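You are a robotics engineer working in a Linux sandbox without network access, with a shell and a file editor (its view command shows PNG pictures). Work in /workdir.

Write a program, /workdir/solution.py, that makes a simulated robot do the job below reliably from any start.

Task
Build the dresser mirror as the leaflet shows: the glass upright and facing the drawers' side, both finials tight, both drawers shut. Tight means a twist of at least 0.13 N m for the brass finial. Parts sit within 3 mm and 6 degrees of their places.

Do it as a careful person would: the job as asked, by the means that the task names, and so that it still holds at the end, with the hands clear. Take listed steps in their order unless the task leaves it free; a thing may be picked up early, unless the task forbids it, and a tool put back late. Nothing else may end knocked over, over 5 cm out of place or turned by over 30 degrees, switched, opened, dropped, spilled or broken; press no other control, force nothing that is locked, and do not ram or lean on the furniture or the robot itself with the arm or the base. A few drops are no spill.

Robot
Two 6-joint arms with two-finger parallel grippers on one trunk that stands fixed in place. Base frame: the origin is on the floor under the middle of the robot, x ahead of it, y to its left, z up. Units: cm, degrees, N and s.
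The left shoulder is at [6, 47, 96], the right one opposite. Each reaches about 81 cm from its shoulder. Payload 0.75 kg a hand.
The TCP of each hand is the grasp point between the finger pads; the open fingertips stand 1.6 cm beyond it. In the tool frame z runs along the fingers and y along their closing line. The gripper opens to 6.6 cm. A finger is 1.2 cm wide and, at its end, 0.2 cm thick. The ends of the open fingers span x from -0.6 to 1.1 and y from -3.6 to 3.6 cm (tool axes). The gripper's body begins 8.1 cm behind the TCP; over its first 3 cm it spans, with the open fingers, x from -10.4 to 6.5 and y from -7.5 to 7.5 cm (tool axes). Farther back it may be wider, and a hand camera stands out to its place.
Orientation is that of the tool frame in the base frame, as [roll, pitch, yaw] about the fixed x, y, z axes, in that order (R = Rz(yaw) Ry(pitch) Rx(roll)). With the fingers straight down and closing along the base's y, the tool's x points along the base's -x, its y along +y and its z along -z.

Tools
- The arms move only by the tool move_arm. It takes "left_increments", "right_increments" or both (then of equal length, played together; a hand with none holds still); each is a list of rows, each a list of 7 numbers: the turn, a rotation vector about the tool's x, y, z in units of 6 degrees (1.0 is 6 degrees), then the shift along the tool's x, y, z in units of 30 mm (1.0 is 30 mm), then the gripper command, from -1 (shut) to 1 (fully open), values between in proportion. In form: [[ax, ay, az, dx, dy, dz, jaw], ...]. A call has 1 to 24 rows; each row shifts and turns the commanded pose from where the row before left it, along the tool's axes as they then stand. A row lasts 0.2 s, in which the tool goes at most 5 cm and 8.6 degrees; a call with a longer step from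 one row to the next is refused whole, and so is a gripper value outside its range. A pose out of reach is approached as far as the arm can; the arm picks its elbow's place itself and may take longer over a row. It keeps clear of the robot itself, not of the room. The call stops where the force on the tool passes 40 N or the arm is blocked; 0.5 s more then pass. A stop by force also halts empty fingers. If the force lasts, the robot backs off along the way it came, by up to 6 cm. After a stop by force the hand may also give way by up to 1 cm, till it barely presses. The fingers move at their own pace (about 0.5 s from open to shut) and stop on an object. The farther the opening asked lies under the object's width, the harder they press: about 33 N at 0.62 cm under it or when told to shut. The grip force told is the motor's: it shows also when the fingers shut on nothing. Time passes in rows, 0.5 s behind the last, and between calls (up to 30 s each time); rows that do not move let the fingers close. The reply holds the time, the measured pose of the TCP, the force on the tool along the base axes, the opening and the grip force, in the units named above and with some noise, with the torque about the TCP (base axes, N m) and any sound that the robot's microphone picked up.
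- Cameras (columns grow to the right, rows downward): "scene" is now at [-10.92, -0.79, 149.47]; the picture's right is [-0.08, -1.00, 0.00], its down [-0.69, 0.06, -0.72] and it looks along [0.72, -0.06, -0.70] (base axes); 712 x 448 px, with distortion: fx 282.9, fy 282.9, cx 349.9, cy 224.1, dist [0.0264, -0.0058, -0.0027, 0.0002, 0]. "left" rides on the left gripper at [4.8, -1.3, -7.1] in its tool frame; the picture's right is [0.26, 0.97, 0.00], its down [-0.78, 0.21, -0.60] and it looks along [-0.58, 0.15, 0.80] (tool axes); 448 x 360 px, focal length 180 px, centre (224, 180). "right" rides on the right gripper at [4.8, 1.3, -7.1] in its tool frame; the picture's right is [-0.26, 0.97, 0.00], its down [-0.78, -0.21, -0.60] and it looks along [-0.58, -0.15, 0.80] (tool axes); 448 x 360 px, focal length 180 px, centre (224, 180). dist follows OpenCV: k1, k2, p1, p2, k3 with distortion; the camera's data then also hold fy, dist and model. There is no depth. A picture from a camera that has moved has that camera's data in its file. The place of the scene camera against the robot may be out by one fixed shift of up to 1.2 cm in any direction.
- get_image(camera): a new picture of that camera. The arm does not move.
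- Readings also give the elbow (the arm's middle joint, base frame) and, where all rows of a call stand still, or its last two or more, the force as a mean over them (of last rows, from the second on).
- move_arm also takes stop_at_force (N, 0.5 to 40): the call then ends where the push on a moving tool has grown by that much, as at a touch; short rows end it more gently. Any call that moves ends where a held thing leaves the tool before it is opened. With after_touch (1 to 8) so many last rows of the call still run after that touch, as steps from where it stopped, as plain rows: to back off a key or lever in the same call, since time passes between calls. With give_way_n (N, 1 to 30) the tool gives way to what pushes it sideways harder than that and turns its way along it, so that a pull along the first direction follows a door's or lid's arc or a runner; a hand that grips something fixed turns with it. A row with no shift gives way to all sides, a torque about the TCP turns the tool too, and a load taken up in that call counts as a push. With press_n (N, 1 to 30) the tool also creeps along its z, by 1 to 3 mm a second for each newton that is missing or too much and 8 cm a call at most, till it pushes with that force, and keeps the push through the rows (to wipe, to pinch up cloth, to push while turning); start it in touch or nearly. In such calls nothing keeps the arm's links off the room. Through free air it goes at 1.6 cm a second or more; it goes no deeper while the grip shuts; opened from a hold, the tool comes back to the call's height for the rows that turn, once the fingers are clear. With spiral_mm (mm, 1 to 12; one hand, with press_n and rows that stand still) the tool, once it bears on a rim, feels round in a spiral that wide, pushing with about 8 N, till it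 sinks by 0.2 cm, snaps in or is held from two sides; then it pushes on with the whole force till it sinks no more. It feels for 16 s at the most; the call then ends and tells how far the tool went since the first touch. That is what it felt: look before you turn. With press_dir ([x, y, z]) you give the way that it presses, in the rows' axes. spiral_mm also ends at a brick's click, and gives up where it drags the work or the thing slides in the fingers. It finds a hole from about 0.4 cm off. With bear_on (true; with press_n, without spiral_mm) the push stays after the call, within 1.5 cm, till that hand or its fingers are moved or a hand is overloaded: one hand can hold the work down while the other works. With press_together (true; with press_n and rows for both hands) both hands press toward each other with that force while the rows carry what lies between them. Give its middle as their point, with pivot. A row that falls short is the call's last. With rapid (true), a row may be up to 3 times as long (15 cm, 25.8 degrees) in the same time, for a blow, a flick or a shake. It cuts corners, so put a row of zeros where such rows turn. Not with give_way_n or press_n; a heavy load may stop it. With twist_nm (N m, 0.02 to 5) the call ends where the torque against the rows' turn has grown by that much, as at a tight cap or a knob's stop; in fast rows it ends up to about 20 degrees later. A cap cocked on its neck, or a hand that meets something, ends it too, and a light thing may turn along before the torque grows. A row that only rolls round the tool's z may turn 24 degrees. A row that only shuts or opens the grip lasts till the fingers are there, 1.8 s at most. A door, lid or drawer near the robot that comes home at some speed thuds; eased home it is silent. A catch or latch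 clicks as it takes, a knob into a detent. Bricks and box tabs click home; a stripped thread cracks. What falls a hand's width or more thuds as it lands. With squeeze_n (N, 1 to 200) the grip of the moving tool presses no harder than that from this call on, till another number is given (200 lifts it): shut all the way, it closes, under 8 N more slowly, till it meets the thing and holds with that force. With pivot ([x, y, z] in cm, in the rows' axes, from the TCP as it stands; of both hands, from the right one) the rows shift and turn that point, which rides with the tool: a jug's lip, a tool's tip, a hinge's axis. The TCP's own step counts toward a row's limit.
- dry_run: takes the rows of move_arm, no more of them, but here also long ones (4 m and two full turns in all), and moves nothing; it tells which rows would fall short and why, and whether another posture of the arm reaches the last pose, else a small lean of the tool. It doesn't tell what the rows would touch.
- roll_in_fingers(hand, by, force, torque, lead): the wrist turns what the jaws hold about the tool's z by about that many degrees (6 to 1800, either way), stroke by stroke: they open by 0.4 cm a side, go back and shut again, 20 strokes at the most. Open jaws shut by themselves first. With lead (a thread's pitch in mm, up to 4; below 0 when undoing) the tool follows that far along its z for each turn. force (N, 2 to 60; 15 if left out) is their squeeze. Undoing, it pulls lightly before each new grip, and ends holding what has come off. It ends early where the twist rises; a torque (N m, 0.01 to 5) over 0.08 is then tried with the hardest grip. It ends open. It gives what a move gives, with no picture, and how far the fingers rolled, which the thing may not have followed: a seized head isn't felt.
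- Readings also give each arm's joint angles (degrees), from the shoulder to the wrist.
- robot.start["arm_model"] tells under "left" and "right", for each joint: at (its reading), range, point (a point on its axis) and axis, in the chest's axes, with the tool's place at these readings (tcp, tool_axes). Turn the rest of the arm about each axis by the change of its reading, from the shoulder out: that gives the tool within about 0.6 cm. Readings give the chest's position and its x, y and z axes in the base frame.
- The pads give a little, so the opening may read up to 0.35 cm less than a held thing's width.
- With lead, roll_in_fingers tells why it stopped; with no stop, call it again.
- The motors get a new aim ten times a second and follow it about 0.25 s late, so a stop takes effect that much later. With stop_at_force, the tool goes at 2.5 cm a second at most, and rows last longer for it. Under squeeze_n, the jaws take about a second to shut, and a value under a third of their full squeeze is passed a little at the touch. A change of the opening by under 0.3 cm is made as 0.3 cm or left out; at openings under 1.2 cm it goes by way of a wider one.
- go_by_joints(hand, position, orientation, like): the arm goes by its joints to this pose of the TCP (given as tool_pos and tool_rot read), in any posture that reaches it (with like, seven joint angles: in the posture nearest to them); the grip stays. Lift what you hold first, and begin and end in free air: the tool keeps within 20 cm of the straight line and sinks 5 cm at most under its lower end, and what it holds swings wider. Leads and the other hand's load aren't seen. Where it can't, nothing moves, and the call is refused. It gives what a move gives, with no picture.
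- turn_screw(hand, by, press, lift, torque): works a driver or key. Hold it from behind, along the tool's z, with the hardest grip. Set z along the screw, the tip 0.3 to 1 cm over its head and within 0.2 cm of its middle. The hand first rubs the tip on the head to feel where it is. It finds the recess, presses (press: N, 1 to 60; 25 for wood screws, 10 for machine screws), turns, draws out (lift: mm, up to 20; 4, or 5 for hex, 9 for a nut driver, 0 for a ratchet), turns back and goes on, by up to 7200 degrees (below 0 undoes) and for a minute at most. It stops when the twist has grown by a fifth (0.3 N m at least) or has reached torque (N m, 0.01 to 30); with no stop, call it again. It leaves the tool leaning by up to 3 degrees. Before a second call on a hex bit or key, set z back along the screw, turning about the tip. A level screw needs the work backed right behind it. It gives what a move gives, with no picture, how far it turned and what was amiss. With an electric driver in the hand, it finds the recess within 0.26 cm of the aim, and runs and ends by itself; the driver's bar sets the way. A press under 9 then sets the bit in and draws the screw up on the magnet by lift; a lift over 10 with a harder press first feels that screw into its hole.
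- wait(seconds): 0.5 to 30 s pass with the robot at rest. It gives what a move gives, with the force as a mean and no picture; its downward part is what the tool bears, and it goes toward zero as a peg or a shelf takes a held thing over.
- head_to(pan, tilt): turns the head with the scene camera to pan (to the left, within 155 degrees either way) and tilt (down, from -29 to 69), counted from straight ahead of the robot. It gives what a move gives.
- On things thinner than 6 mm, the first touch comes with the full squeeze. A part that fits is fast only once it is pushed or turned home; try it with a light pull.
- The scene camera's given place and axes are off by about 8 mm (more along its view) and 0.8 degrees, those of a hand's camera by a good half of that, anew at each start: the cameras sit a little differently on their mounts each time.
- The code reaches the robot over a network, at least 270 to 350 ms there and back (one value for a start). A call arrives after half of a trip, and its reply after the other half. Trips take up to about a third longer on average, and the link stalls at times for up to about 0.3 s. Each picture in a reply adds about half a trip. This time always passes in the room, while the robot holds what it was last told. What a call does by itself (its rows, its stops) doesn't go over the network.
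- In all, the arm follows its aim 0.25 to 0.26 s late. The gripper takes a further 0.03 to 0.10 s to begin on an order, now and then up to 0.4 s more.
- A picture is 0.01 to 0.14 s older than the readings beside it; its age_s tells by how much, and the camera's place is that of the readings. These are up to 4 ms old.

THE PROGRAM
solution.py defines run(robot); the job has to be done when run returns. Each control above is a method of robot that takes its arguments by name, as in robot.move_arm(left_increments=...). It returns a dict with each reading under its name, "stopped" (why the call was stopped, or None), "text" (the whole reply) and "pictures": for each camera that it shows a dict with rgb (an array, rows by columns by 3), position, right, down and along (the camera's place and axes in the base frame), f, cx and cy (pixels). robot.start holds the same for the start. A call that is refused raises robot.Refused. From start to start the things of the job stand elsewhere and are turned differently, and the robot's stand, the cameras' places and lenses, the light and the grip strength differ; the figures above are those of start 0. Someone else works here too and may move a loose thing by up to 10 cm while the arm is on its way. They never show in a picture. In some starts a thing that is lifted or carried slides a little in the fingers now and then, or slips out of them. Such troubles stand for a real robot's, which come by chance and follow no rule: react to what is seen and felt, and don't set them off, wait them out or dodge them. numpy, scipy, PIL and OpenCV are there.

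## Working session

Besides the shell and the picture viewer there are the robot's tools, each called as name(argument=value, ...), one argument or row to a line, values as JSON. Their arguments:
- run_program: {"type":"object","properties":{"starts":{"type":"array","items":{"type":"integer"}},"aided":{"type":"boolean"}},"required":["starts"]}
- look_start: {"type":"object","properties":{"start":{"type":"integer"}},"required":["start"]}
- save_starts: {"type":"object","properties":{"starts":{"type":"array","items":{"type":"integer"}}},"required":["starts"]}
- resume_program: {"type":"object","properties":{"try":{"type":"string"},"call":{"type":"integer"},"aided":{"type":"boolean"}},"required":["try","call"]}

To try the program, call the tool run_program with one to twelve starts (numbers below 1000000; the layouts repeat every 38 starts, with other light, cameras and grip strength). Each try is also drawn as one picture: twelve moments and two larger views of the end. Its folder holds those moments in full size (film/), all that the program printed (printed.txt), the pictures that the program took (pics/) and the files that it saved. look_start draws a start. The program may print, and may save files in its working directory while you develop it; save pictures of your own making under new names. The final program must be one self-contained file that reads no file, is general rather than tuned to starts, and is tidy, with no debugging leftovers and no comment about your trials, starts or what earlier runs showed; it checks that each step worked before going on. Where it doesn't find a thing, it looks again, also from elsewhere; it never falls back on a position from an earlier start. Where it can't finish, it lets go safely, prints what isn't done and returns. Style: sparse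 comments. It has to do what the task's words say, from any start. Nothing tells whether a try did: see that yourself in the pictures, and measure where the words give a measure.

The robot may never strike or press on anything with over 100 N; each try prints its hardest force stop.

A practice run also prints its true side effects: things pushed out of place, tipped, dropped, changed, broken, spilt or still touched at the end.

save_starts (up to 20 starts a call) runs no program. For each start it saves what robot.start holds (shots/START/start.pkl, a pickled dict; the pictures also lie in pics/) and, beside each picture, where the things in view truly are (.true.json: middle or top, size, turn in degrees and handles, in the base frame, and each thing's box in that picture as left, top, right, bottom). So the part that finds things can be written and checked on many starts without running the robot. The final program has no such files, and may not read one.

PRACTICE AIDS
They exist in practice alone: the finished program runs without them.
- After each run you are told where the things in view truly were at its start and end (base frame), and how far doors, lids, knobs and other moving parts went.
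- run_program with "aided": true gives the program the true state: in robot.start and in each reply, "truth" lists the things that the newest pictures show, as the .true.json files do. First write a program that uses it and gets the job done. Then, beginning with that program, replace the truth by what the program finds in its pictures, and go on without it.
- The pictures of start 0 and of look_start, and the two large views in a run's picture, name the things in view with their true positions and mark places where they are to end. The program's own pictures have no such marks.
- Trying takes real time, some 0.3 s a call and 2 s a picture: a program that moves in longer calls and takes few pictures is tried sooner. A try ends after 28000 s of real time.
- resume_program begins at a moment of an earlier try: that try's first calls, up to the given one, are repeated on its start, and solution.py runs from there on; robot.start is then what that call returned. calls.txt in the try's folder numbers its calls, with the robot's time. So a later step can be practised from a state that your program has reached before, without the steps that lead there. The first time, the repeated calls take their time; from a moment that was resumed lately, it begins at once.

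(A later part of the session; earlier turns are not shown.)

```bash
cd /workdir/dev; cat src/e_vision.py src/f_belief.py src/g_arm.py
```

```text
# ---------------------------------------------------------------- pictures

DIRECTIONS = 12
GREY, RED, BUFF, YELLOW, ANY = range(5)
HUE = np.array([ANY, RED, BUFF, YELLOW, GREY, BUFF, RED, ANY, GREY])


def soft_step(x):
    return 0.5 + 0.5 * np.tanh(x)


class Picture:
    def __init__(self, data):
        self.rgb, self.f = data["rgb"], data["f"]
        self.centre = np.array([data["cx"], data["cy"]]) - 0.5
        self.told = pose(frame(data["along"], data["right"]), data["position"])
        self.height, self.width = self.rgb.shape[:2]
        if "dist" in data:
            lens, ideal = [np.array([[self.f, 0, self.centre[0]], [0, fy, self.centre[1]], [0, 0, 1]])
                           for fy in (data["fy"], self.f)]
            maps = cv2.initUndistortRectifyMap(lens, data["dist"], None, ideal, (self.width, self.height), cv2.CV_32F)
            self.rgb = cv2.remap(self.rgb, *maps, cv2.INTER_CUBIC, borderMode=cv2.BORDER_REPLICATE)
        self.smooth = cv2.GaussianBlur(self.rgb.astype(np.float32), (0, 0), 0.6)
        self.edge_maps, self.hues = self.oriented_edges(), None

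    def sort_colours(self, white):
        """How likely each pixel is grey, red, buff or yellow, given the colour of the grey board."""
        L = np.log(cv2.GaussianBlur(self.smooth, (0, 0), 0.5) / np.float32(white) + 0.04)
        a, b = L[..., 0] - L[..., 1], L[..., 1] - L[..., 2]
        angle = np.arctan2(a, b) / DEG
        red, yellow = soft_step((angle - 43) / 4), soft_step((24.5 - angle) / 3)
        vivid = soft_step((a + b - 0.32 + 0.1 * red) / 0.08)
        self.hues = np.array([1 - vivid, vivid * red, vivid * (1 - red - yellow), vivid * yellow, 0 * a])

    def contrast(self, uv, inward, hue):
        """How much more of the hue lies just inside each edge point than just outside."""
        return self.hues[(hue, *self.pixels(uv + 1.6 * inward))] - self.hues[(hue, *self.pixels(uv - 1.6 * inward))]

    def evidence(self, uv, direction, inward, hue):
        return self.edge_maps[(direction, *self.pixels(uv))] + 0.4 * self.contrast(uv, inward, hue)

    def oriented_edges(self):
        """For each direction, how clearly an edge with that normal passes each pixel, from 0 to 1."""
        gx, gy = [cv2.Sobel(self.smooth, cv2.CV_32F, *d, scale=1 / 8) for d in ((1, 0), (0, 1))]
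        level = (cv2.blur(self.smooth.mean(2), (5, 5)) + 30) ** 2
        xx, xy, yy = [cv2.GaussianBlur((a * b).sum(2), (0, 0), 0.8) / level for a, b in ((gx, gx), (gx, gy), (gy, gy))]
        maps = []
        for k in range(DIRECTIONS):
            c, s = math.cos(k * math.pi / DIRECTIONS), math.sin(k * math.pi / DIRECTIONS)
            across = c * c * xx + 2 * c * s * xy + s * s * yy
            v = np.maximum(across - 4 * (xx + yy - across), 0)
            maps.append(cv2.GaussianBlur(v / (v + 0.08 ** 2), (0, 0), 1.0))
        return np.array(maps)

    def project(self, camera, points):
        local = apply(inv(camera), points)
        return local[..., :2] / np.maximum(local[..., 2:], 0.5) * self.f + self.centre

    def rays(self, camera, uv):
        d = np.column_stack([(uv - self.centre) / self.f, np.ones(len(uv))])
        return d / np.linalg.norm(d, axis=1, keepdims=True) @ camera[:3, :3].T

    def contains(self, uv, margin=4):
        return ((uv > margin) & (uv < (self.width - 1 - margin, self.height - 1 - margin))).all(-1)

    def pixels(self, uv):
        """Row and column indices."""
        return (np.clip(uv[..., 1] + 0.5, 0, self.height - 1).astype(int),
                np.clip(uv[..., 0] + 0.5, 0, self.width - 1).astype(int))

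    def pixel_jacobian(self, camera, points):
        """How each point's pixel moves with a twist of the point: points x 2 x 6."""
        local = apply(inv(camera), points)
        depth = local[:, 2, None, None]
        g = self.f / depth * np.concatenate([np.tile(np.eye(2), (len(local), 1, 1)), -local[:, :2, None] / depth], 2)
        g = g @ camera[:3, :3].T
        return np.concatenate([g, np.cross(points[:, None], g)], 2)

    def nearest_edge(self, uv, normal, hue, spread):
        """Offset along each inward normal to the likeliest edge in the picture, and its weight from 0 to 1."""
        reach = math.ceil(2.5 * spread) + 1
        steps = np.arange(-reach, reach + 0.1, 0.5)
        line = uv[:, None] + steps[:, None] * normal[:, None]
        tangent = normal[:, None, ::-1] * (1, -1)
        colours = np.mean([cv2.remap(self.smooth, (line + a * tangent).astype(np.float32), None, cv2.INTER_LINEAR,
                                     borderMode=cv2.BORDER_REPLICATE) for a in (-1.2, 0, 1.2)], axis=0)
        level = ndimage.uniform_filter1d(colours.mean(2), 9, axis=1)[:, 1:-1] + 30
        slope = np.linalg.norm(colours[:, 2:] - colours[:, :-2], axis=2) / level
        before, here, after, steps = slope[:, :-2], slope[:, 1:-1], slope[:, 2:], steps[2:-2]
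        weight = ((here >= before) & (here > after)) * here ** 2 / (here ** 2 + 0.1 ** 2)
        contrast = self.contrast(line[:, 2:-2], normal[:, None], hue[:, None])
        weight = weight * np.exp(-0.5 * (steps / spread) ** 2) * np.clip(0.5 + contrast, 0, 1)
        best = np.arange(len(uv)), weight.argmax(1)
        fraction = (before - after)[best] / np.minimum((before - 2 * here + after)[best], -1e-6)
        return steps[best[1]] + 0.25 * np.clip(fraction, -1, 1), weight[best]


class Outline:
    """The visible edge points of item number k among the placed shapes."""

    def __init__(self, picture, camera, items, k):
        shape, T = items[k]
        eye = camera[:3, 3]
        i = shape.outline(apply(inv(T), eye))
        points = apply(T, shape.points[i])
        uv = picture.project(camera, points)
        tangent = picture.project(camera, points + 0.02 * shape.tangents[i] @ T[:3, :3].T) - uv
        tangent /= np.linalg.norm(tangent, axis=1, keepdims=True) + 1e-9
        ok = picture.contains(uv) & ((points - eye) @ camera[:3, 2] > 1)
        i, uv, distance = i[ok], uv[ok], np.linalg.norm(points[ok] - eye, axis=1)
        normal = tangent[ok, ::-1] * (-1, 1)
        rays = picture.rays(camera, np.vstack([uv + a * normal for a in (-0.4, 0.4, -3, 3)]))
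        depth, material, facing, owner = [a.reshape(4, len(i), *a.shape[1:]) for a in cast(items, eye, rays)]
        slack = 0.08 + 2.5 * distance / picture.f + 0.3 * ~shape.sharp[i]
        inner = (owner[:2] == k) & (np.abs(depth[:2] - distance) < slack)
        own = inner.any(0) & (depth[:2].min(0) > distance - slack)
        silhouette = material[0] != material[1]
        if shape.solids[0].material == ROBOT:
            ok = own & silhouette
        else:
            crease = ((facing[0] * facing[1]).sum(1) < 0.75) | (np.abs(depth[0] - depth[1]) > 2 * slack)
            ok = own & (silhouette | crease) & (material != ROBOT).all(0)
        direction = np.round(np.arctan2(normal[:, 1], normal[:, 0]) / math.pi * DIRECTIONS).astype(int) % DIRECTIONS
        cell = np.column_stack([np.floor(uv / 2), direction // 3])
        ok = np.flatnonzero(ok)[np.unique(cell[ok], axis=0, return_index=True)[1]]
        self.points, self.direction = shape.points[i[ok]], direction[ok]
        self.normal = np.where(inner[1, ok, None], normal[ok], -normal[ok])
        self.clearness = np.where(silhouette[ok], 1, 0.3)
        hues = HUE[material[:2, ok]]
        self.hue = np.where(hues[0] == hues[1], ANY, np.where(inner[1, ok], hues[1], hues[0]))


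# ---------------------------------------------------------------- what is known, and how well

def spread6(cm, degrees):
    return np.concatenate([np.broadcast_to(cm, 3), np.broadcast_to(degrees, 3) * DEG])


class Belief:
    """Joint covariance of the nodes, which keep their own means."""

    def __init__(self):
        self.P, self.nodes = np.zeros((0, 0)), []

    def enrol(self, node, sd):
        n = len(self.P)
        self.P = np.pad(self.P, (0, len(sd)))
        self.P[n:, n:] = np.diag(np.square(sd))
        self.nodes.append(node)
        return slice(n, n + len(sd))

    def save(self):
        return self.P.copy(), [(node.parent, node.mean) for node in self.nodes]

    def restore(self, saved, step=None):
        self.P = saved[0].copy()
        for node, (parent, mean) in zip(self.nodes, saved[1]):
            node.parent, node.mean = parent, mean
            if step is not None:
                node.nudge(step[node.slot])

    def remap(self, slot, rows, noise=0):
        """The errors in slot become rows times all errors, plus new noise."""
        F = np.eye(len(self.P))
        F[slot] = rows
        self.P = F @ self.P @ F.T
        self.P[slot, slot] += noise

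    def select(self, slot):
        return np.eye(len(self.P))[slot]


class Frame:
    """An uncertain pose on a parent, or in the base frame."""

    def __init__(self, belief, parent, mean, sd):
        self.belief, self.parent, self.mean = belief, parent, mean
        self.slot = belief.enrol(self, sd)

    def pose(self):
        return self.parent.pose() @ self.mean if self.parent else self.mean

    def jacobian(self):
        own = adjoint(self.pose()) @ self.belief.select(self.slot)
        return own + self.parent.jacobian() if self.parent else own

    def nudge(self, d):
        self.mean = self.mean @ pose(rot(d[3:]), d[:3])

    def attach(self, parent):
        T = self.pose()
        self.belief.remap(self.slot, adjoint(inv(T)) @ (self.jacobian() - parent.jacobian()))
        self.parent, self.mean = parent, inv(parent.pose()) @ T

    def turn_over(self, T):
        """Takes T, a pose in which the thing looks the same, for its pose."""
        step = inv(self.pose()) @ T
        self.belief.remap(self.slot, adjoint(inv(step)) @ self.belief.select(self.slot))
        self.mean = self.mean @ step

    def loosen(self, sd, axes=np.eye(4), keep=np.ones(6)):
        """Adds doubt along axes given in the frame itself; where keep is 0 the old doubt is dropped."""
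        A = adjoint(axes)
        rows = A @ np.diag(keep) @ adjoint(inv(axes)) @ self.belief.select(self.slot)
        self.belief.remap(self.slot, rows, A @ np.diag(np.square(sd)) @ A.T)

    def reset(self, parent, mean, sd, axes=np.eye(4)):
        self.parent, self.mean = parent, mean
        self.loosen(sd, axes, np.zeros(6))


class Joints:
    """An arm's true tool pose: its readings plus lasting and passing errors of the joints."""

    LASTING = np.radians([1.3, 0.4, 0.6, 2.8, 1.0, 2.5])
    PASSING = np.radians([0.12, 0.12, 0.2, 0.25, 0.25, 0.25])

    def __init__(self, belief, side):
        self.belief, self.side, self.mean, self.parent, self.read = belief, side, np.zeros(12), None, None
        self.slot = belief.enrol(self, np.concatenate([self.LASTING, self.PASSING]))

    def error(self):
        return self.mean[:6] + self.mean[6:]

    def angles(self):
        return self.read + self.error()

    def pose(self):
        return forward(self.side, self.angles())

    def jacobian(self):
        return np.tile(screws(self.side, self.angles()), 2) @ self.belief.select(self.slot)

    def nudge(self, d):
        self.mean = self.mean + d

    def take_reading(self, q):
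        if self.read is not None:
            fade = math.exp(-posture_change(q, self.read) / (60 * DEG))
            keep = np.repeat([1, fade], 6)
            noise = np.concatenate([np.zeros(6), self.PASSING ** 2 * (1 - fade ** 2)])
            self.belief.remap(self.slot, keep[:, None] * self.belief.select(self.slot), np.diag(noise))
            self.mean = self.mean * keep
        self.read = q


Support = collections.namedtuple("Support", "share amount merit")


class Fit:
    """Moves the belief to where the outlines of some frames lie on the edges of one picture."""

    def __init__(self, picture, camera, placed, frames):
        self.picture, self.camera, self.placed, self.belief = picture, camera, placed, camera.belief
        self.saved, self.frames, self.support = self.belief.save(), frames, {}
        self.step = np.zeros(len(self.belief.P))
        self.trace()
        if self.outlines and self.search():
            self.trace()
        for spread in (2.0, 1.3, 0.9):
            self.refine(spread)
        self.trace()
        for spread in (0.9, 0.7, 0.7):
            information = self.refine(spread)
        P = self.belief.P @ np.linalg.inv(np.eye(len(self.step)) + information @ self.belief.P)
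        self.belief.P = (P + P.T) / 2

    def undo(self):
        self.belief.restore(self.saved)

    def trace(self):
        frames, items = self.placed()
        C = self.camera.pose()
        found = {f: Outline(self.picture, C, items, frames.index(f)) for f in self.frames}
        self.outlines = {f: o for f, o in found.items() if len(o.points) >= 8}

    def linearise(self, f):
        C, points = self.camera.pose(), apply(f.pose(), self.outlines[f].points)
        return (points, self.picture.project(C, points), self.picture.pixel_jacobian(C, points),
                f.jacobian() - self.camera.jacobian())

    def search(self):
        """Random search along the directions in which the doubt moves the outlines by a pixel or more."""
        rng = np.random.default_rng(0)
        values, vectors = np.linalg.eigh(self.belief.P)
        root = vectors * np.sqrt(np.maximum(values, 0))
        shares = np.sqrt([len(o.points) for o in self.outlines.values()])
        columns = []
        for (f, o), share in zip(self.outlines.items(), shares / shares.sum()):
            _, uv, G, D = self.linearise(f)
            i = rng.permutation(len(uv))[:int(300 * share) + 1]
            columns.append((uv[i], G[i] @ D @ root, o.direction[i], o.normal[i], o.hue[i]))
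        uv, A, *kind = [np.concatenate(c) for c in zip(*columns)]
        squares, axes = np.linalg.eigh(np.tensordot(A, A, ((0, 1), (0, 1))) / len(uv))
        if squares[-1] < 1.2 ** 2:
            return False
        axes = axes.T[-8:][squares[-8:] > 0.4 ** 2]
        A = A @ axes.T

        def score(z):
            return self.picture.evidence(uv + np.tensordot(z, A, (1, 2)), *kind).mean(1) - 0.004 * (z ** 2).sum(1)

        z = 1.2 * rng.normal(size=(4000, len(axes)))
        for width in (0.4, 0.25, 0.15, 0.08, 0.04):
            z = z[np.argsort(-score(z))[:40]]
            z = np.vstack([z, np.repeat(z, 30, 0) + width * rng.normal(size=(1200, len(axes)))])
        self.step = root @ axes.T @ z[score(z).argmax()]
        self.belief.restore(self.saved, self.step)
        return True

    def refine(self, spread):
        n, C = len(self.step), self.camera.pose()
        information, pull, self.support = np.zeros((n, n)), np.zeros(n), {}
        for f, o in self.outlines.items():
            points, uv, G, D = self.linearise(f)
            J = np.column_stack([np.einsum("ni,nij->nj", o.normal, G), o.clearness == 1])
            offset, weight = self.picture.nearest_edge(uv, o.normal, o.hue, spread)
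            self.support[f] = Support(np.average(weight > 0.1, weights=o.clearness), o.clearness.sum(),
                                      (self.picture.evidence(uv, o.direction, o.normal, o.hue) - 0.3).sum())
            JW = J.T * weight / (1 + (1.5 * offset / spread) ** 2) / spread ** 2
            # The edges of one part share their errors, in pose and in thickness, so many points add little.
            middle = points.mean(0)
            pixel = norm(middle - C[:3, 3]) / self.picture.f
            shared, D = 0.3 * np.eye(7), np.vstack([D, np.zeros(n)])
            shared[:6, :6] = adjoint(pose(C[:3, :3], middle)) * spread6(pixel * np.array([0.2, 0.2, 0.7]), 0.15)
            damping = np.linalg.inv(np.eye(7) + JW @ J @ shared @ shared.T)
            information += D.T @ damping @ JW @ J @ D
            pull += D.T @ damping @ JW @ (offset + J @ D @ self.step)
        P = self.belief.P
        self.step = P @ np.linalg.solve(np.eye(n) + information @ P, pull)
        self.belief.restore(self.saved, self.step)
        return information


# ---------------------------------------------------------------- moving the arms

SAG = np.radians([0, 0.48, 0.3, 1.5, 0.8, 0])
FRICTION = np.radians([0.12, 0.32, 0.3, 0.13, 0.18, 0.1])
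LOAD_FRICTION = np.radians([0, 0.28, 0, 0, 0, 0])


class Trouble(Exception):
    """A step could not be planned or did not work."""


class Arm:
    """Steers one arm by true joint angles, making up for its sag and friction."""

    def __init__(self, world, name):
        self.world, self.name, self.side = world, name, SIDES[name]
        belief = world.belief
        self.joints = Joints(belief, self.side)
        self.camera = Frame(belief, self.joints, camera_mount(self.side), spread6(0.3, 0.45))
        self.fingers = {s: Frame(belief, self.joints, np.eye(4), spread6((0.001, 0.02, 0.001), 0.001)) for s in BOTH}
        self.aim, self.adrift, self.lead, self.trim = None, True, np.zeros(6), np.zeros((2, 6))
        self.jaw = self.opening = FULL_OPENING
        self.held = self.grasp = self.twist = None

    def take_reading(self, reply):
        R = Rotation.from_euler("xyz", reply[self.name + "_tool_rot"], degrees=True).as_matrix()
        coarse = np.radians(np.delete(reply[self.name + "_joint angles"], 2))
        fine = inverse(self.side, pose(R, reply[self.name + "_tool_pos"]))
        self.joints.take_reading(fine if np.abs(fine - coarse).max() < 1.5 * DEG else coarse)
        self.opening, self.twist = reply[self.name + "_grip_width"], np.dot(reply[self.name + "_moment"], R[:, 2])
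        for s, finger in self.fingers.items():
            finger.mean = shift(y=s * self.opening / 2)
        if self.aim is None:
            self.aim = self.joints.read

    def angles(self):
        return self.joints.angles()

    def pose(self):
        return self.joints.pose()

    def hull(self, q):
        """Boxes round the arm and what it holds, at one or many sets of joint angles."""
        groups = [arm_boxes(self.side, q, max(self.opening, self.jaw))]
        if self.held:
            groups.append(moved(forward(self.side, q) @ self.held.mean, self.held.boxes))
        return joined(groups)

    def yielding(self, q):
        """How far each joint sags under gravity, and how far it trails for friction."""
        frames, S = links(self.side, q), screws(self.side, q)
        load = np.zeros(6)
        for joints, mass, point in ((2, 0.5, frames[2][:3, 3]), (3, 0.5, frames[3][:3, 3]),
                                    (6, 1.0, apply(frames[6], (0, 0, -10)))):
            load[:joints] -= mass / 30 * (S[2] + np.cross(S[3:].T, point)[:, 2])[:joints]
        return SAG * load, FRICTION + LOAD_FRICTION * np.abs(load)

    def rows_to(self, aim):
        """Rows that take the command to these joint angles."""
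        step = inv(forward(self.side, self.aim)) @ forward(self.side, aim)
        turned = rotvec(step[:3, :3])
        if norm(turned) > 8.4 * DEG or norm(step[:3, 3]) > 4.9:
            return self.rows_to((self.aim + aim) / 2) + self.rows_to(aim)
        self.aim = aim
        return [self.row(turned, step[:3, 3])]

    def row(self, turned=np.zeros(3), shifted=np.zeros(3)):
        return [*(turned / (6 * DEG)).tolist(), *(shifted / 3).tolist(), 2 * self.jaw / FULL_OPENING - 1]

    def play(self, rows, **options):
        """Returns why the rows were stopped, if they were."""
        return self.world.call("move_arm", **{self.name + "_increments": rows}, **options)["stopped"]

    def anchor(self):
        """Makes the command known again, as the one that keeps the arm where it is."""
        self.aim = self.joints.read - self.yielding(self.joints.read)[0] + self.trim.mean(0)
        self.lead, self.adrift = np.zeros(6), False
        T = forward(self.side, self.aim)
        with contextlib.suppress(self.world.robot.Refused):
            self.world.call("go_by_joints", hand=self.name, position=T[:3, 3].tolist(),
                            orientation=Rotation.from_matrix(T[:3, :3]).as_euler("xyz", degrees=True).tolist(),
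                            like=np.insert(np.degrees(self.aim), 2, 0).tolist())

    def follow(self, path, keep_lead=False):
        """Plays true joint angles, one set a row."""
        if self.adrift:
            self.anchor()
        rows, turning_point = [], self.joints.read
        self.trim *= math.exp(-posture_change(path[-1], self.angles()) / (90 * DEG))
        for q in np.asarray(path) - self.joints.error():
            if not keep_lead:
                moves = (np.abs(q - turning_point) > 0.05 * DEG) | ((q - turning_point) * self.lead > 0)
                self.lead = np.where(moves, np.sign(q - turning_point), self.lead)
                turning_point = np.where(moves, q, turning_point)
            sag, friction = self.yielding(q)
            rows += self.rows_to(q - sag + self.lead * friction + np.where(self.lead > 0, *self.trim))
        rows += self.rows_to(self.aim)
        for i in range(0, len(rows), 24):
            stopped = self.play(rows[i:i + 24])
            if stopped:
                self.adrift = True
                raise Trouble(f"the {self.name} arm was {stopped.split(';')[0]}")

    def learn(self, target, gain):
        """Remembers some of how far the joints have missed target in free air."""
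        miss = np.clip(target - self.angles(), -DEG, DEG)
        self.trim += gain * miss * np.where(np.array([self.lead > 0, self.lead <= 0]), 1, 0.5)

    def approach(self, target, direction, stroke):
        """Comes at joint angles along a direction. Every joint is led in, so that its friction pulls a known way."""
        back = np.linalg.solve(screws(self.side, target), np.append(-stroke * direction, np.zeros(3)))
        lead_in = np.where(back < 0, -1, 1) * np.maximum(0.45 * DEG - np.abs(back) / 2, 0)
        t = np.array([1, 0.8, 0.6, 0.45, 0.3, 0.18, 0.08, 0])
        path = target + np.outer(t, back) + np.outer(np.maximum(2 * t - 1, 0), lead_in)
        self.follow(np.vstack([self.paced([self.angles(), path[0]], 1.5, 5), path]))

    def paced(self, corners, cm=4.2, degrees=7.5):
        """Rows along straight pieces in joint space, starting and ending gently."""
        q = np.vstack([np.linspace(a, b, 12, endpoint=False) for a, b in zip(corners, corners[1:])] + [corners[-1]])
        T = forward(self.side, q)
        turned = Rotation.from_matrix((inv(T[:-1]) @ T[1:])[:, :3, :3]).magnitude()
        cost = np.max([np.linalg.norm(np.diff(T[:, :3, 3], axis=0), axis=1) / cm, turned / (degrees * DEG),
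                       np.abs(np.diff(q, axis=0)).max(1) / (1.5 * degrees * DEG)], axis=0)
        way = np.concatenate([[0], np.cumsum(cost + 1e-9)])
        count = math.ceil(way[-1] + 2.5)
        speed = np.minimum(1, np.minimum(np.arange(1, count + 1) / 3, np.arange(count, 0, -1) / 4))
        marks = np.cumsum(speed) / speed.sum() * way[-1]
        return np.column_stack([np.interp(marks, way, column) for column in q.T])

    def line(self, goal, cm=1.0, degrees=5.0, start=None):
        """Rows of true joint angles along the straight way to a tool pose."""
        start = self.pose() if start is None else start
        d = gap(start, goal)
        count = math.ceil(max(norm(d[:3]) / cm, norm(d[3:]) / (degrees * DEG), 1))
        marks = [*(np.arange(1, count + 1) - 0.35) / count, 1]
        path = inverse(self.side, np.array([nudged(start, d * t) for t in marks]))
        if np.isnan(path).any() or np.abs(np.diff(np.vstack([inverse(self.side, start), path]), axis=0)).max() > 1:
            raise Trouble(f"the {self.name} arm cannot reach along its way")
        return path

    def holds(self):
        return self.held is not None and self.opening > max(0.12, self.grasp.width - 0.7)

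    def set_jaw(self, opening):
        self.jaw, self.adrift = float(np.clip(opening, 0, FULL_OPENING)), True
        self.play([self.row()] * 2)

    def screw(self, angle, axis, step, torque):
        """Grips and rolls about an axis along the fingers, until the twist has grown by torque."""
        count, before = math.ceil(abs(angle) / step), self.angles()[5]
        self.jaw, self.adrift = 0.0, True
        stopped = self.play([self.row()] + [self.row(Z * angle / count)] * count, pivot=list(axis), twist_nm=torque)
        return (before - self.angles()[5]) * self.side, stopped

    def wind_back(self, angle, opening):
        """Opens, draws the fingers clear and rolls the empty hand."""
        count = math.ceil(abs(angle) / (23 * DEG) + 0.01)
        self.jaw, self.adrift = opening, True
        self.play([self.row()] * 2 + [self.row(shifted=-0.9 * Z)] * 2 + [self.row(Z * angle / count)] * count)
```

```bash
cd /workdir/dev; cat src/h_space.py src/i_world.py src/j_find.py
```

```text
# ---------------------------------------------------------------- room to move

FINGER_SPANS = [(-0.15, 0.92, 0, 0.3, 1.1, 1.9), (-0.45, 1.08, 0, 0.62, 0.3, 1.1), (-0.8, 1.28, 0, 1.07, -0.7, 0.3),
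                (-1.3, 1.55, 0.1, 1.7, -2, -0.7), (-1.9, 1.9, 0.25, 2.45, -3.5, -2), (-2.6, 2.7, 0.35, 3, -8.1, -3.5)]
SAFE_LOWER, SAFE_UPPER = np.radians([[-150, -90, 24, -165, 12, -167], [150, 66, 165, 165, 121, 167]])
LEVERS = np.array([55, 55, 45, 15, 22, 10])
REST = np.radians([-5, -25, 110, 0, 85, 0])
TRANSIT_GAP = 2.0


def boxes(spans, margin=0.0):
    """Poses of the middles, and half sizes, of boxes given as x0, x1, y0, y1, z0, z1."""
    spans = np.reshape(spans, (-1, 3, 2))
    return shifts(spans.mean(2)), np.abs(spans[..., 1] - spans[..., 0]) / 2 + margin


def boxes_of(shape, margin=0.0):
    return boxes([np.column_stack([s.corners.min(0), s.corners.max(0)]) for s in shape.solids if s.material != HOLE],
                 margin)


def moved(T, group, margin=0.0):
    return T[..., None, :, :] @ group[0], group[1] + margin


def joined(groups):
    return np.concatenate([g[0] for g in groups], axis=-3), np.concatenate([g[1] for g in groups])


FINGER_BOXES = {s: boxes(np.array(FINGER_SPANS) * (1, 1, s, s, 1, 1)) for s in BOTH}
PALM, FOREARM_HULL, UPPER_ARM_HULL = boxes(HAND_BOXES, 0.5), boxes(FOREARM_BOX, 1), boxes(UPPER_ARM_BOX, 1)
PLATFORM = boxes([-40, 19, -70, 70, 0, 85])


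def hand_boxes(T, opening):
    return joined([moved(T @ shifts(np.multiply.outer(opening, Y) * s / 2), FINGER_BOXES[s]) for s in BOTH]
                  + [moved(T, PALM)])


def arm_boxes(side, q, opening):
    frames = links(side, q)
    return joined([hand_boxes(frames[6], opening), moved(frames[3], FOREARM_HULL), moved(frames[1], UPPER_ARM_HULL)])


def separation(M, a, b):
    """Widest gap along a separating axis between boxes of half sizes a, placed at M, and boxes b at the origin."""
    R, t, span = M[:, :3, :3], M[:, :3, 3], np.abs(M[:, :3, :3])
    gaps = [np.abs(t) - b - np.einsum("nij,nj->ni", span, a),
            np.abs(np.einsum("ni,nij->nj", t, R)) - a - np.einsum("ni,nij->nj", b, span)]
    for i, j, k in ((0, 1, 2), (1, 2, 0), (2, 0, 1)):
        across = (np.abs(t[:, k, None] * R[:, j] - t[:, j, None] * R[:, k])
                  - b[:, j, None] * span[:, k] - b[:, k, None] * span[:, j]
                  - a[:, (1, 2, 0)] * span[:, i][:, (2, 0, 1)] - a[:, (2, 0, 1)] * span[:, i][:, (1, 2, 0)])
        gaps.append((across - 1e-3) / np.sqrt(np.maximum(1 - R[:, i] ** 2, 1e-9)))
    return np.hstack(gaps).max(1)


def clearance(moving, fixed, cap=TRANSIT_GAP + 0.5):
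    """Least gap to the fixed boxes for each placing of the moving ones, up to cap; negative where they overlap."""
    (A, a), (B, b) = moving, fixed
    shape, A, to_b = A.shape[:-3], A.reshape(-1, len(a), 4, 4), inv(B)
    least = np.full(len(A), float(cap))
    for first in range(0, len(A), 200):
        local = A[first:first + 200, :, :3, 3] @ to_b[:, :3, :3].reshape(-1, 3).T + to_b[:, :3, 3].ravel()
        outside = np.maximum(np.abs(local.reshape(-1, len(a), len(b), 3)) - b, 0)
        n, m, k = np.nonzero(np.einsum("...i,...i", outside, outside) < (np.linalg.norm(a, axis=1)[:, None] + cap) ** 2)
        np.minimum.at(least, first + n, separation(to_b[k] @ A[first + n, m], a[m], b[k]))
    return least.reshape(shape)


def strain(q):
    """How awkward the postures are; infinite where they are out of bounds."""
    room = np.nan_to_num(np.minimum(q - SAFE_LOWER, SAFE_UPPER - q), nan=-1) / DEG
    cost = (np.maximum(1 - room / (20, 12, 25, 40, 20, 15), 0) ** 2).sum(-1)
    return np.where(room.min(-1) >= 0, cost, np.inf)


def travel(a, b):
    return np.linalg.norm((a - b) * LEVERS, axis=-1)


def route(arm, goal, fixed, room=TRANSIT_GAP):
    """Corners of a free way through joint space from where the arm is; a narrow one if there is no other."""
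    side, start, rng = arm.side, arm.angles(), arm.world.rng
    ends = np.array([start, goal])
    raised = [inverse(side, shift(z=h) @ forward(side, ends)) for h in (4, 10, 18)]
    drawn_back = [ends + np.radians([0, -a, b, 0, 0, 0]) for a, b in ((12, 0), (25, 10), (40, 35))]
    scattered = start + rng.random((40, 6)) * (goal - start) + np.radians(rng.normal((0, -20, 10, 0, 0, 0), 20, (40, 6)))
    nodes = np.vstack([*raised, *drawn_back, REST, scattered])
    nodes = nodes[np.isfinite(strain(nodes))]
    nodes = np.vstack([ends, nodes[clearance(arm.hull(nodes), fixed) >= room]])
    tight = clearance(arm.hull(ends), fixed)
    lengths, free = travel(nodes[:, None], nodes) + 8, set()

    def is_free(a, b):
        q = np.linspace(nodes[a], nodes[b], math.ceil(lengths[a, b] / 1.5))
        needed = np.minimum((tight - 0.25 + 0.12 * travel(q[:, None], ends)).min(1), room)
        return (clearance(arm.hull(q), fixed) >= needed).all()

    while True:
        toward_goal = csgraph.dijkstra(lengths, indices=1, return_predecessors=True)[1]
        if toward_goal[0] < 0 and room > 0.7:
            return route(arm, goal, fixed, 0.65 * room)
        if toward_goal[0] < 0:
            raise Trouble(f"the {arm.name} arm has no free way")
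        way = [0]
        while way[-1] != 1:
            way.append(toward_goal[way[-1]])
        for a, b in zip(way, way[1:]):
            if (a, b) not in free and not is_free(a, b):
                lengths[a, b] = lengths[b, a] = np.inf
                break
            free.add((a, b))
        else:
            return nodes[way]


def viewpoint(arm, points, distance, fixed, slope=65, unlike=()):
    """Joint angles from which the arm's camera sees the points. unlike: headings to shun, each with its weight."""
    centre, mount = points.mean(0), arm.camera.mean
    gaze = inv(pose(frame(mount[:3, :3] @ (0, -0.42, 1), X), mount[:3, 3]))
    azimuth, dip, roll, far = [a.ravel() for a in np.meshgrid(
        np.arange(0, 360, 22.5) * DEG, np.radians([20, 35, 50, 65, 80]), np.arange(0, 360, 45) * DEG, (1, 1.3, 1.7))]
    eyes = shift(*centre) @ spins(2, azimuth) @ spins(1, 90 * DEG + dip) @ shifts(np.outer(-far * distance, Z))
    q = inverse(arm.side, eyes @ spins(2, roll) @ gaze)
    cost = strain(q) + np.nan_to_num(travel(q, arm.angles())) / 150 + ((dip / DEG - slope) / 35) ** 2 + 2 * np.log(far)
    for shunned, weight in unlike:
        cost += weight * np.cos(azimuth - shunned) ** 2
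    order = np.argsort(cost)[:min(400, np.isfinite(cost).sum())]
    order = order[clearance(arm.hull(q[order]), fixed) >= TRANSIT_GAP][:40]
    if not len(order):
        raise Trouble(f"the {arm.name} arm has no place to look from")
    items = arm.world.placed(without=arm)[1]
    for i in order:
        rays = points - eyes[i, :3, 3]
        length = np.linalg.norm(rays, axis=1)
        cost[i] += 5 * np.mean(cast(items, eyes[i, :3, 3], rays / length[:, None])[0] < length - 1.8)
    return q[order[cost[order].argmin()]]


# ---------------------------------------------------------------- the scene

TABLE_SPAN, LEAFLET_SPAN = (-82, 77, -20.4, 60, -4, -BOARD_THICKNESS), (-58, 5, 23, 48, -1, 27)
TABLE_SHAPE = Shape(box(*TABLE_SPAN, TABLE), 50)
BOARD_HEIGHT = 74.9
# How a fitted part can move: its play, the height about which it turns, and the way in which it is free.
PLAY = {"upright": (spread6((0.04, 0.04, 0.04), (0.12, 0.12, 1.2)), 0, []),
        "mirror": (spread6((0.15, 0.08, 0.06), (3, 0.2, 0.4)), PIN_Z, [3]),
        "rail": (spread6((0.09, 0.09, 0.05), (0.5, 0.2, 0.4)), 0, []),
        "finial": (spread6((0.08, 0.08, 0.15), 0.7), 0, [2]),
        "drawer": (spread6((0.1, 0.4, 0.06), (1, 0.5, 1)), 0, [1])}


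class Part(Frame):
    def __init__(self, belief, kind):
        super().__init__(belief, None, np.eye(4), np.zeros(6))
        self.kind, self.shape, self.boxes = kind, SHAPES[kind], boxes_of(SHAPES[kind])
        self.centre = (self.shape.low + self.shape.high) / 2
        self.known = self.seen = self.examined = self.doubted = self.fitted = self.done = False
        self.seat, self.attempts, self.turns = None, 0, 0
        self.failures = np.zeros((2, len(GRASPS[kind].tool) if kind in GRASPS else 0))

    def middle(self):
        return apply(self.pose(), self.centre)

    def hull(self, margin=0.0):
        return moved(self.pose(), self.boxes, margin)

    def landmarks(self):
        return apply(self.pose(), [s.centre for s in self.shape.solids])


class World:
    """The robot's readings and pictures, and all that follows from them."""

    def __init__(self, robot):
        self.robot, self.belief, self.rng = robot, Belief(), np.random.default_rng(0)
        self.arms = [Arm(self, name) for name in SIDES]
        self.head = Frame(self.belief, None, np.eye(4), spread6((0.7, 0.7, 1.0), 0.7))
        self.head_told = np.eye(4)
        self.board = Part(self.belief, "board")
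        kinds = ["plinth", "mirror", "upright", "upright", "rail", "drawer", "drawer", "finial", "finial"]
        self.parts = [Part(self.belief, kind) for kind in kinds]
        self.plinth, self.mirror, self.rail = self.parts[0], self.parts[1], self.parts[4]
        self.white = {}
        for arm in self.arms:
            arm.take_reading(robot.start)

    def call(self, name, **arguments):
        reply = getattr(self.robot, name)(**arguments)
        for arm in self.arms:
            if arm.name + "_tool_pos" in reply:
                arm.take_reading(reply)
        return reply

    def of_kind(self, kind):
        return [p for p in self.parts if p.kind == kind]

    def known(self):
        return [p for p in [self.board] + self.parts if p.known]

    def other(self, arm):
        return self.arms[arm is self.arms[0]]

    def obstacles(self, arm=None, but=()):
        """Boxes of the furniture and the parts; given an arm, without what it holds and with the other arm."""
        groups = [PLATFORM] + [p.hull() for p in self.parts if p.seen and p not in but and not (arm and p is arm.held)]
        if self.board.known:
            groups += [self.board.hull(), moved(self.board.pose(), boxes([TABLE_SPAN, LEAFLET_SPAN]))]
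        if arm:
            other = self.other(arm)
            groups.append(moved(np.eye(4), other.hull(other.angles()), 1.5))
        return joined(groups)

    def placed(self, without=None):
        """All that pictures can show: the frames, and beside them their shapes with poses."""
        pairs = [(p, (p.shape, p.pose())) for p in self.known()]
        if self.board.known:
            pairs.append((None, (TABLE_SHAPE, self.board.pose())))
        for arm in self.arms:
            if arm is not without:
                frames = links(arm.side, arm.angles())
                pairs += [(None, (HAND_SHAPE, frames[6])), (None, (FOREARM_SHAPE, frames[3]))]
                for s, finger in arm.fingers.items():
                    T = frames[6] @ finger.mean
                    pairs += [(finger, (FINGERS[s], T)), (None, (KNUCKLES[s], T))]
        return tuple(map(list, zip(*pairs)))

    def shoot(self, arm=None):
        """A new picture from that arm's camera, or from the head's."""
        name = arm.name if arm else "scene"
        picture = Picture(self.call("get_image", camera=name)["pictures"][name])
        picture.camera = arm.camera if arm else self.head
        if not arm:
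            self.head.mean = picture.told @ inv(self.head_told) @ self.head.mean
            self.head_told = picture.told
        self.balance(picture)
        return picture

    def balance(self, picture):
        """Sorts the picture's colours, with the board as the measure of grey."""
        C = picture.camera.pose()
        uv = np.mgrid[6:picture.width:12, 6:picture.height:12].reshape(2, -1).T
        material = cast(self.placed()[1], C[:3, 3], picture.rays(C, uv))[1]
        colours = picture.smooth[picture.pixels(uv[material == BOARD])]
        white = self.white.get(picture.camera, np.array([101.0, 105.0, 95.0]))
        tint = np.log((colours + 4) / white)
        colours = colours[np.ptp(tint, axis=1) < 0.25]
        if len(colours) >= 30:
            white = self.white[picture.camera] = np.median(colours, axis=0)
        picture.sort_colours(white)

    def fit(self, picture, frames):
        return Fit(picture, picture.camera, self.placed, frames)

    def holder(self, part):
        return next((arm for arm in self.arms if arm.held is part), None)

    def unsettle(self, part, scale):
        """Allows for the ways in which the part may have moved."""
        if self.holder(part):
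            pinch = inv(part.mean) @ shift(*self.holder(part).grasp.pinch)
            part.loosen(scale * spread6((0.25, 0.05, 0.25), (1, 3, 1)), pinch)
        elif part.fitted:
            play, pivot, free = PLAY[part.kind]
            axes, keep = shift(z=pivot), np.isin(range(6), free)
            offset = gap(np.eye(4), inv(part.seat @ axes) @ part.mean @ axes) * keep
            part.mean = part.seat @ axes @ nudged(np.eye(4), offset) @ inv(axes)
            part.loosen(play * np.where(keep, scale, max(scale, 1)), axes, keep)
        else:
            level_axes = inv(part.pose()) @ shift(*part.middle())
            part.loosen(scale * spread6((0.3, 0.3, 0.01), (0.05, 0.05, 10 / norm(part.shape.high - part.centre))), level_axes)

    def fit_all(self, picture):
        frames, support = self.known(), collections.defaultdict(lambda: Support(1, 0, 0))
        while True:
            fit = self.fit(picture, frames)
            poor = [f for f, s in fit.support.items() if s.share < 0.5]
            if not poor:
                support.update(fit.support)
                return support
            fit.undo()
            worst = min(poor, key=lambda f: fit.support[f].share)
            frames.remove(worst)
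            support[worst] = fit.support[worst]

    def absorb(self, picture):
        """Updates the belief from all known parts in the picture; returns how well it bears out each."""
        before, support = self.belief.save(), self.fit_all(picture)
        for part in sorted(self.parts, key=lambda p: -support[p].amount):
            prior = before
            for scale in (1, 3):
                if support[part].share > 0.8 or support[part].amount < 25:
                    break
                after = self.belief.save()
                self.belief.restore(prior)
                self.unsettle(part, scale)
                loosened, trial = self.belief.save(), self.fit_all(picture)
                if trial[part].share > max(support[part].share + 0.08, 0.62) and trial[part].merit > support[part].merit:
                    before, support = loosened, trial
                else:
                    self.belief.restore(after)
        return support


# ---------------------------------------------------------------- finding things

def resting(kind, *turns):
    """The shape turned about x or y by so many degrees, set down on z = 0 with its middle over the origin."""
    shape, poses = SHAPES[kind], []
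    for steps in turns:
        T = np.eye(4)
        for axis, degrees in zip((X, Y, X), steps):
            T = turn(axis, degrees * DEG) @ T
        middle = apply(T, (shape.low + shape.high) / 2)
        poses.append(shift(-middle[0], -middle[1], -apply(T, shape.corners)[:, 2].min()) @ T)
    return np.array(poses)


RESTS = {"plinth": np.eye(4)[None],
         "upright": resting("upright", (0, -90), (0, 90), (90, 0), (-90, 0)),
         "mirror": resting("mirror", (0, 0), (-90, 0), (90, 0)),
         "rail": resting("rail", (0, 0), (103, 0)),
         "drawer": resting("drawer", (0, 0), (183, 0), (0, 90, -3), (0, -90, -3), (-90, 0)),
         "finial": resting("finial", (0, -90), (0, 0))}
FIXTURES = {"mirror": [shift(*BLOCKS)],
            "upright": [shift(-15.85, y, 1.9) @ turn(Y, -90 * DEG) for y in (-5, -11)]}
RIMMED_BOARD = Shape(box(-37, 37, -16, 16, -1, 0, BOARD) + box(-45, 45, -20, 23, -1.1, -1, TABLE), 50)


class Skin:
    """Points spread over what can be seen of a shape, with their normals and hues."""

    def __init__(self, shape, count=260):
        rng, hits, shots = np.random.default_rng(0), [], 60
        centre, radius = (shape.low + shape.high) / 2, norm(shape.high - shape.low) / 2
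        for R in Rotation.random(shots, random_state=0).as_matrix():
            rays = np.column_stack([rng.uniform(-0.01, 0.01, (150, 2)), np.ones(150)]) @ R.T
            eye = centre - 100 * radius * R[:, 2]
            depth, material, normal, _ = cast([(shape, np.eye(4))], eye, rays)
            hits.append(np.column_stack([eye + depth[:, None] * rays, normal, HUE[material]])[material != NOTHING])
        hits = rng.permutation(np.vstack(hits))
        self.area = 16 * radius ** 2 * len(hits) / (150 * shots) / count
        self.points, self.normals, self.hues = hits[:count, :3], hits[:count, 3:6], hits[:count, 6].astype(int)


SKINS = {kind: Skin(RIMMED_BOARD, 900) if kind == "board" else Skin(shape) for kind, shape in SHAPES.items()}


class Leftover:
    """The colours in a picture that the known things do not account for."""

    def __init__(self, world, picture):
        self.picture, self.camera = picture, picture.camera.pose()
        uv = np.mgrid[1:picture.height + 1:3, 1:picture.width + 1:3][::-1]
        depth, material = [a.reshape(uv.shape[1:]) for a in
                           cast(world.placed()[1], self.camera[:3, 3], picture.rays(self.camera, uv.reshape(2, -1).T))[:2]]
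        self.depth = np.kron(depth, np.ones((3, 3)))
        self.gain = picture.hues - 0.5
        self.gain[ANY] = 0
        for hue in (RED, BUFF, YELLOW):
            expected = cv2.dilate(np.kron(HUE[material] == hue, np.ones((3, 3), np.uint8)), np.ones((4, 4)))
            self.gain[hue][(expected[:picture.height, :picture.width] > 0) & (self.gain[hue] > 0)] = 0

    def score(self, skin, poses):
        """Pixels of the right hue, less those of a wrong one, that a shape would cover at each pose."""
        local = inv(self.camera) @ poses
        points, normals = apply(local, skin.points), skin.normals @ np.swapaxes(local[:, :3, :3], 1, 2)
        depth = np.maximum(points[..., 2], 1)
        uv = points[..., :2] / depth[..., None] * self.picture.f + self.picture.centre
        pixels = self.picture.pixels(uv)
        size = np.maximum(-np.einsum("nki,nki->nk", points, normals), 0) * self.picture.f ** 2 / depth ** 3
        seen = self.picture.contains(uv, 0) & (depth > 1) & (np.linalg.norm(points, axis=2) < self.depth[pixels] + 1)
        return 2 * skin.area * (size * seen * self.gain[(skin.hues, *pixels)]).sum(1)


def climb(score, states, widths, rng, keep):
    """Hill climbing from the best of the states; returns them from the best down, with their scores."""
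    states = states[np.argsort(-score(states))[:keep]]
    for scale in (1, 0.7, 0.5, 0.3, 0.2, 0.1):
        trials = states[:, None] + scale * np.asarray(widths) * rng.normal(size=(len(states), 14, len(widths)))
        trials[:, 0] = states
        scores = score(trials.reshape(-1, len(widths))).reshape(len(states), -1)
        states = trials[np.arange(len(states)), scores.argmax(1)]
    order = np.argsort(-scores.max(1))
    return states[order], scores.max(1)[order]


def ground_poses(states):
    """Poses on a level from x, y, z and heading."""
    return shifts(states[..., :3]) @ spins(2, states[..., 3])


def find_board(world, picture):
    leftover, board = Leftover(world, picture), world.board
    states = world.rng.uniform((30, -40, BOARD_HEIGHT, -115 * DEG), (75, 40, BOARD_HEIGHT, -65 * DEG), (1500, 4))
    best = climb(lambda s: leftover.score(SKINS["board"], ground_poses(s)), states, (2, 3, 0, 0.06), world.rng, 12)[0][0]
    board.reset(None, ground_poses(best), spread6((1.2, 1.2, 0.3), (0.1, 0.1, 1.5)))
    board.known = True
    world.balance(picture)
    fit = world.fit(picture, [board])
    board.known = board in fit.support and fit.support[board].share > 0.6
    if not board.known:
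        fit.undo()
    return board.known


def level(world, part, points):
    """Height in the board's frame of what bears the part at these places of that frame."""
    on_board = (np.abs(points[..., :2]) < (37, 16)).all(-1)
    height = np.where(on_board, 0, -BOARD_THICKNESS)
    if part.kind == "upright":
        height = np.where((np.abs(points[..., :2] - (-24, -8)) < 5.5).all(-1), 0.8, height)
    if world.plinth.known:
        local = apply(inv(world.plinth.pose()) @ world.board.pose(), points[..., :3] * (1, 1, 0))
        height = np.where((np.abs(local[..., :2]) < (11.2, 5.2)).all(-1), PLINTH_TOP, height)
    return height


def likely_places(world, part, leftovers, rest, near):
    """A few distinct states, in the board's frame, where the part at that rest covers colours left over."""
    skin, B, rng = SKINS[part.kind], world.board.pose(), world.rng
    hue = YELLOW if part.kind == "finial" else RED
    marks, seeds = apply(rest, skin.points[skin.hues == hue]), []
    for leftover in leftovers:
        uv = np.argwhere(leftover.gain[hue] > 0.2)[:, ::-1]
        if len(uv):
            C, yaw = inv(B) @ leftover.camera, rng.uniform(-math.pi, math.pi, 1200)
            rays = leftover.picture.rays(C, rng.choice(uv, 1200))
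            mark = (spins(2, yaw)[:, :3, :3] @ rng.choice(marks, 1200)[..., None])[..., 0]
            mark[::8, 2] += PLINTH_TOP
            spots = C[:3, 3] + rays * ((mark[:, 2] - C[2, 3]) / np.minimum(rays[:, 2], -0.01))[:, None] - mark
            seeds.append(np.column_stack([spots, yaw]))
    states = np.vstack(seeds or [np.zeros((0, 4))])
    ok = (np.abs(states[:, :2] - (0, 2)) < (62, 22)).all(1)
    if near is not None:
        ok &= np.linalg.norm(states[:, :2] - apply(inv(B), near)[:2], axis=1) < 18
    if not ok.any():
        return []

    def score(s):
        s[:, 2] = level(world, part, s)
        return sum(leftover.score(skin, B @ ground_poses(s) @ rest) for leftover in leftovers)

    size = norm(part.shape.high - part.shape.low)
    states, scores = climb(score, states[ok], (0.3 + size / 25, 0.3 + size / 25, 0, 0.1 + 1.5 / size), rng, 50)
    states[:, 2], distinct = level(world, part, states), []
    for state in states[scores > max(0.35 * scores[0], 8)]:
        if all(norm(state[:2] - s[:2]) > 1 + size / 10 or abs(math.sin(state[3] - s[3])) > 0.4 for s in distinct):
            distinct.append(state)
    return distinct[:3]


def try_place(world, part, T, doubt, pictures):
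    """Puts the part at T on the board and fits it to the pictures; returns their support for it."""
    middle = apply(T, part.centre)
    part.reset(world.board, T, doubt, inv(T) @ shift(*middle))
    part.known, supports = True, []
    for picture in pictures:
        supports += world.fit(picture, [part]).support.values()
    shares, amounts, merits = np.reshape(supports, (-1, 3)).T
    return Support(shares @ amounts / max(amounts.sum(), 1), amounts.sum(), merits.sum())


FLAT, ASKEW = spread6((0.4, 0.4, 0.03), (0.2, 0.2, 4)), spread6((0.5, 0.5, 0.5), (7, 7, 5))


def find(world, part, pictures, near=None, share=0.68):
    """Searches pictures that were all taken from where the cameras are now."""
    part.known, saved, trials = False, world.belief.save(), []
    leftovers = [Leftover(world, picture) for picture in pictures]

    def consider(poses, doubt, enough=0.8):
        for T in poses:
            support = try_place(world, part, T, doubt, pictures)
            colour = sum(leftover.score(SKINS[part.kind], part.pose()[None])[0] for leftover in leftovers)
            world.belief.restore(saved)
            part.known = False
            trials.append((support.merit * (colour > 8 and support.amount > 15), support.share, T, doubt))
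        trials.sort(key=lambda t: -t[0])
        return bool(trials) and trials[0][0] > 0 and trials[0][1] > enough

    def ends_swapped(states, rest):
        return [ground_poses(s + (0, 0, 0, a)) @ rest for s in states for a in (0, math.pi)[:1 + (part.kind != "rail")]]

    seat = [] if part.seat is None else [inv(world.board.pose()) @ world.plinth.pose() @ part.seat]
    if not consider(FIXTURES.get(part.kind, []) + seat, FLAT, 0.68):
        for i, rest in enumerate(RESTS[part.kind]):
            good = consider(ends_swapped(likely_places(world, part, leftovers, rest, near), rest), FLAT)
            if good and i == 0 and not part.seen:
                break
        else:
            consider([t[2] for t in trials[:3]], ASKEW)
    world.trials = trials
    if trials and trials[0][0] > 0 and trials[0][1] > share:
        try_place(world, part, *trials[0][2:], pictures)
        part.seen, part.examined, part.doubted = True, near is not None, False
        if seat and trials[0][2] is seat[0]:
            part.attach(world.plinth)
            part.fitted = True
    return part.known
```

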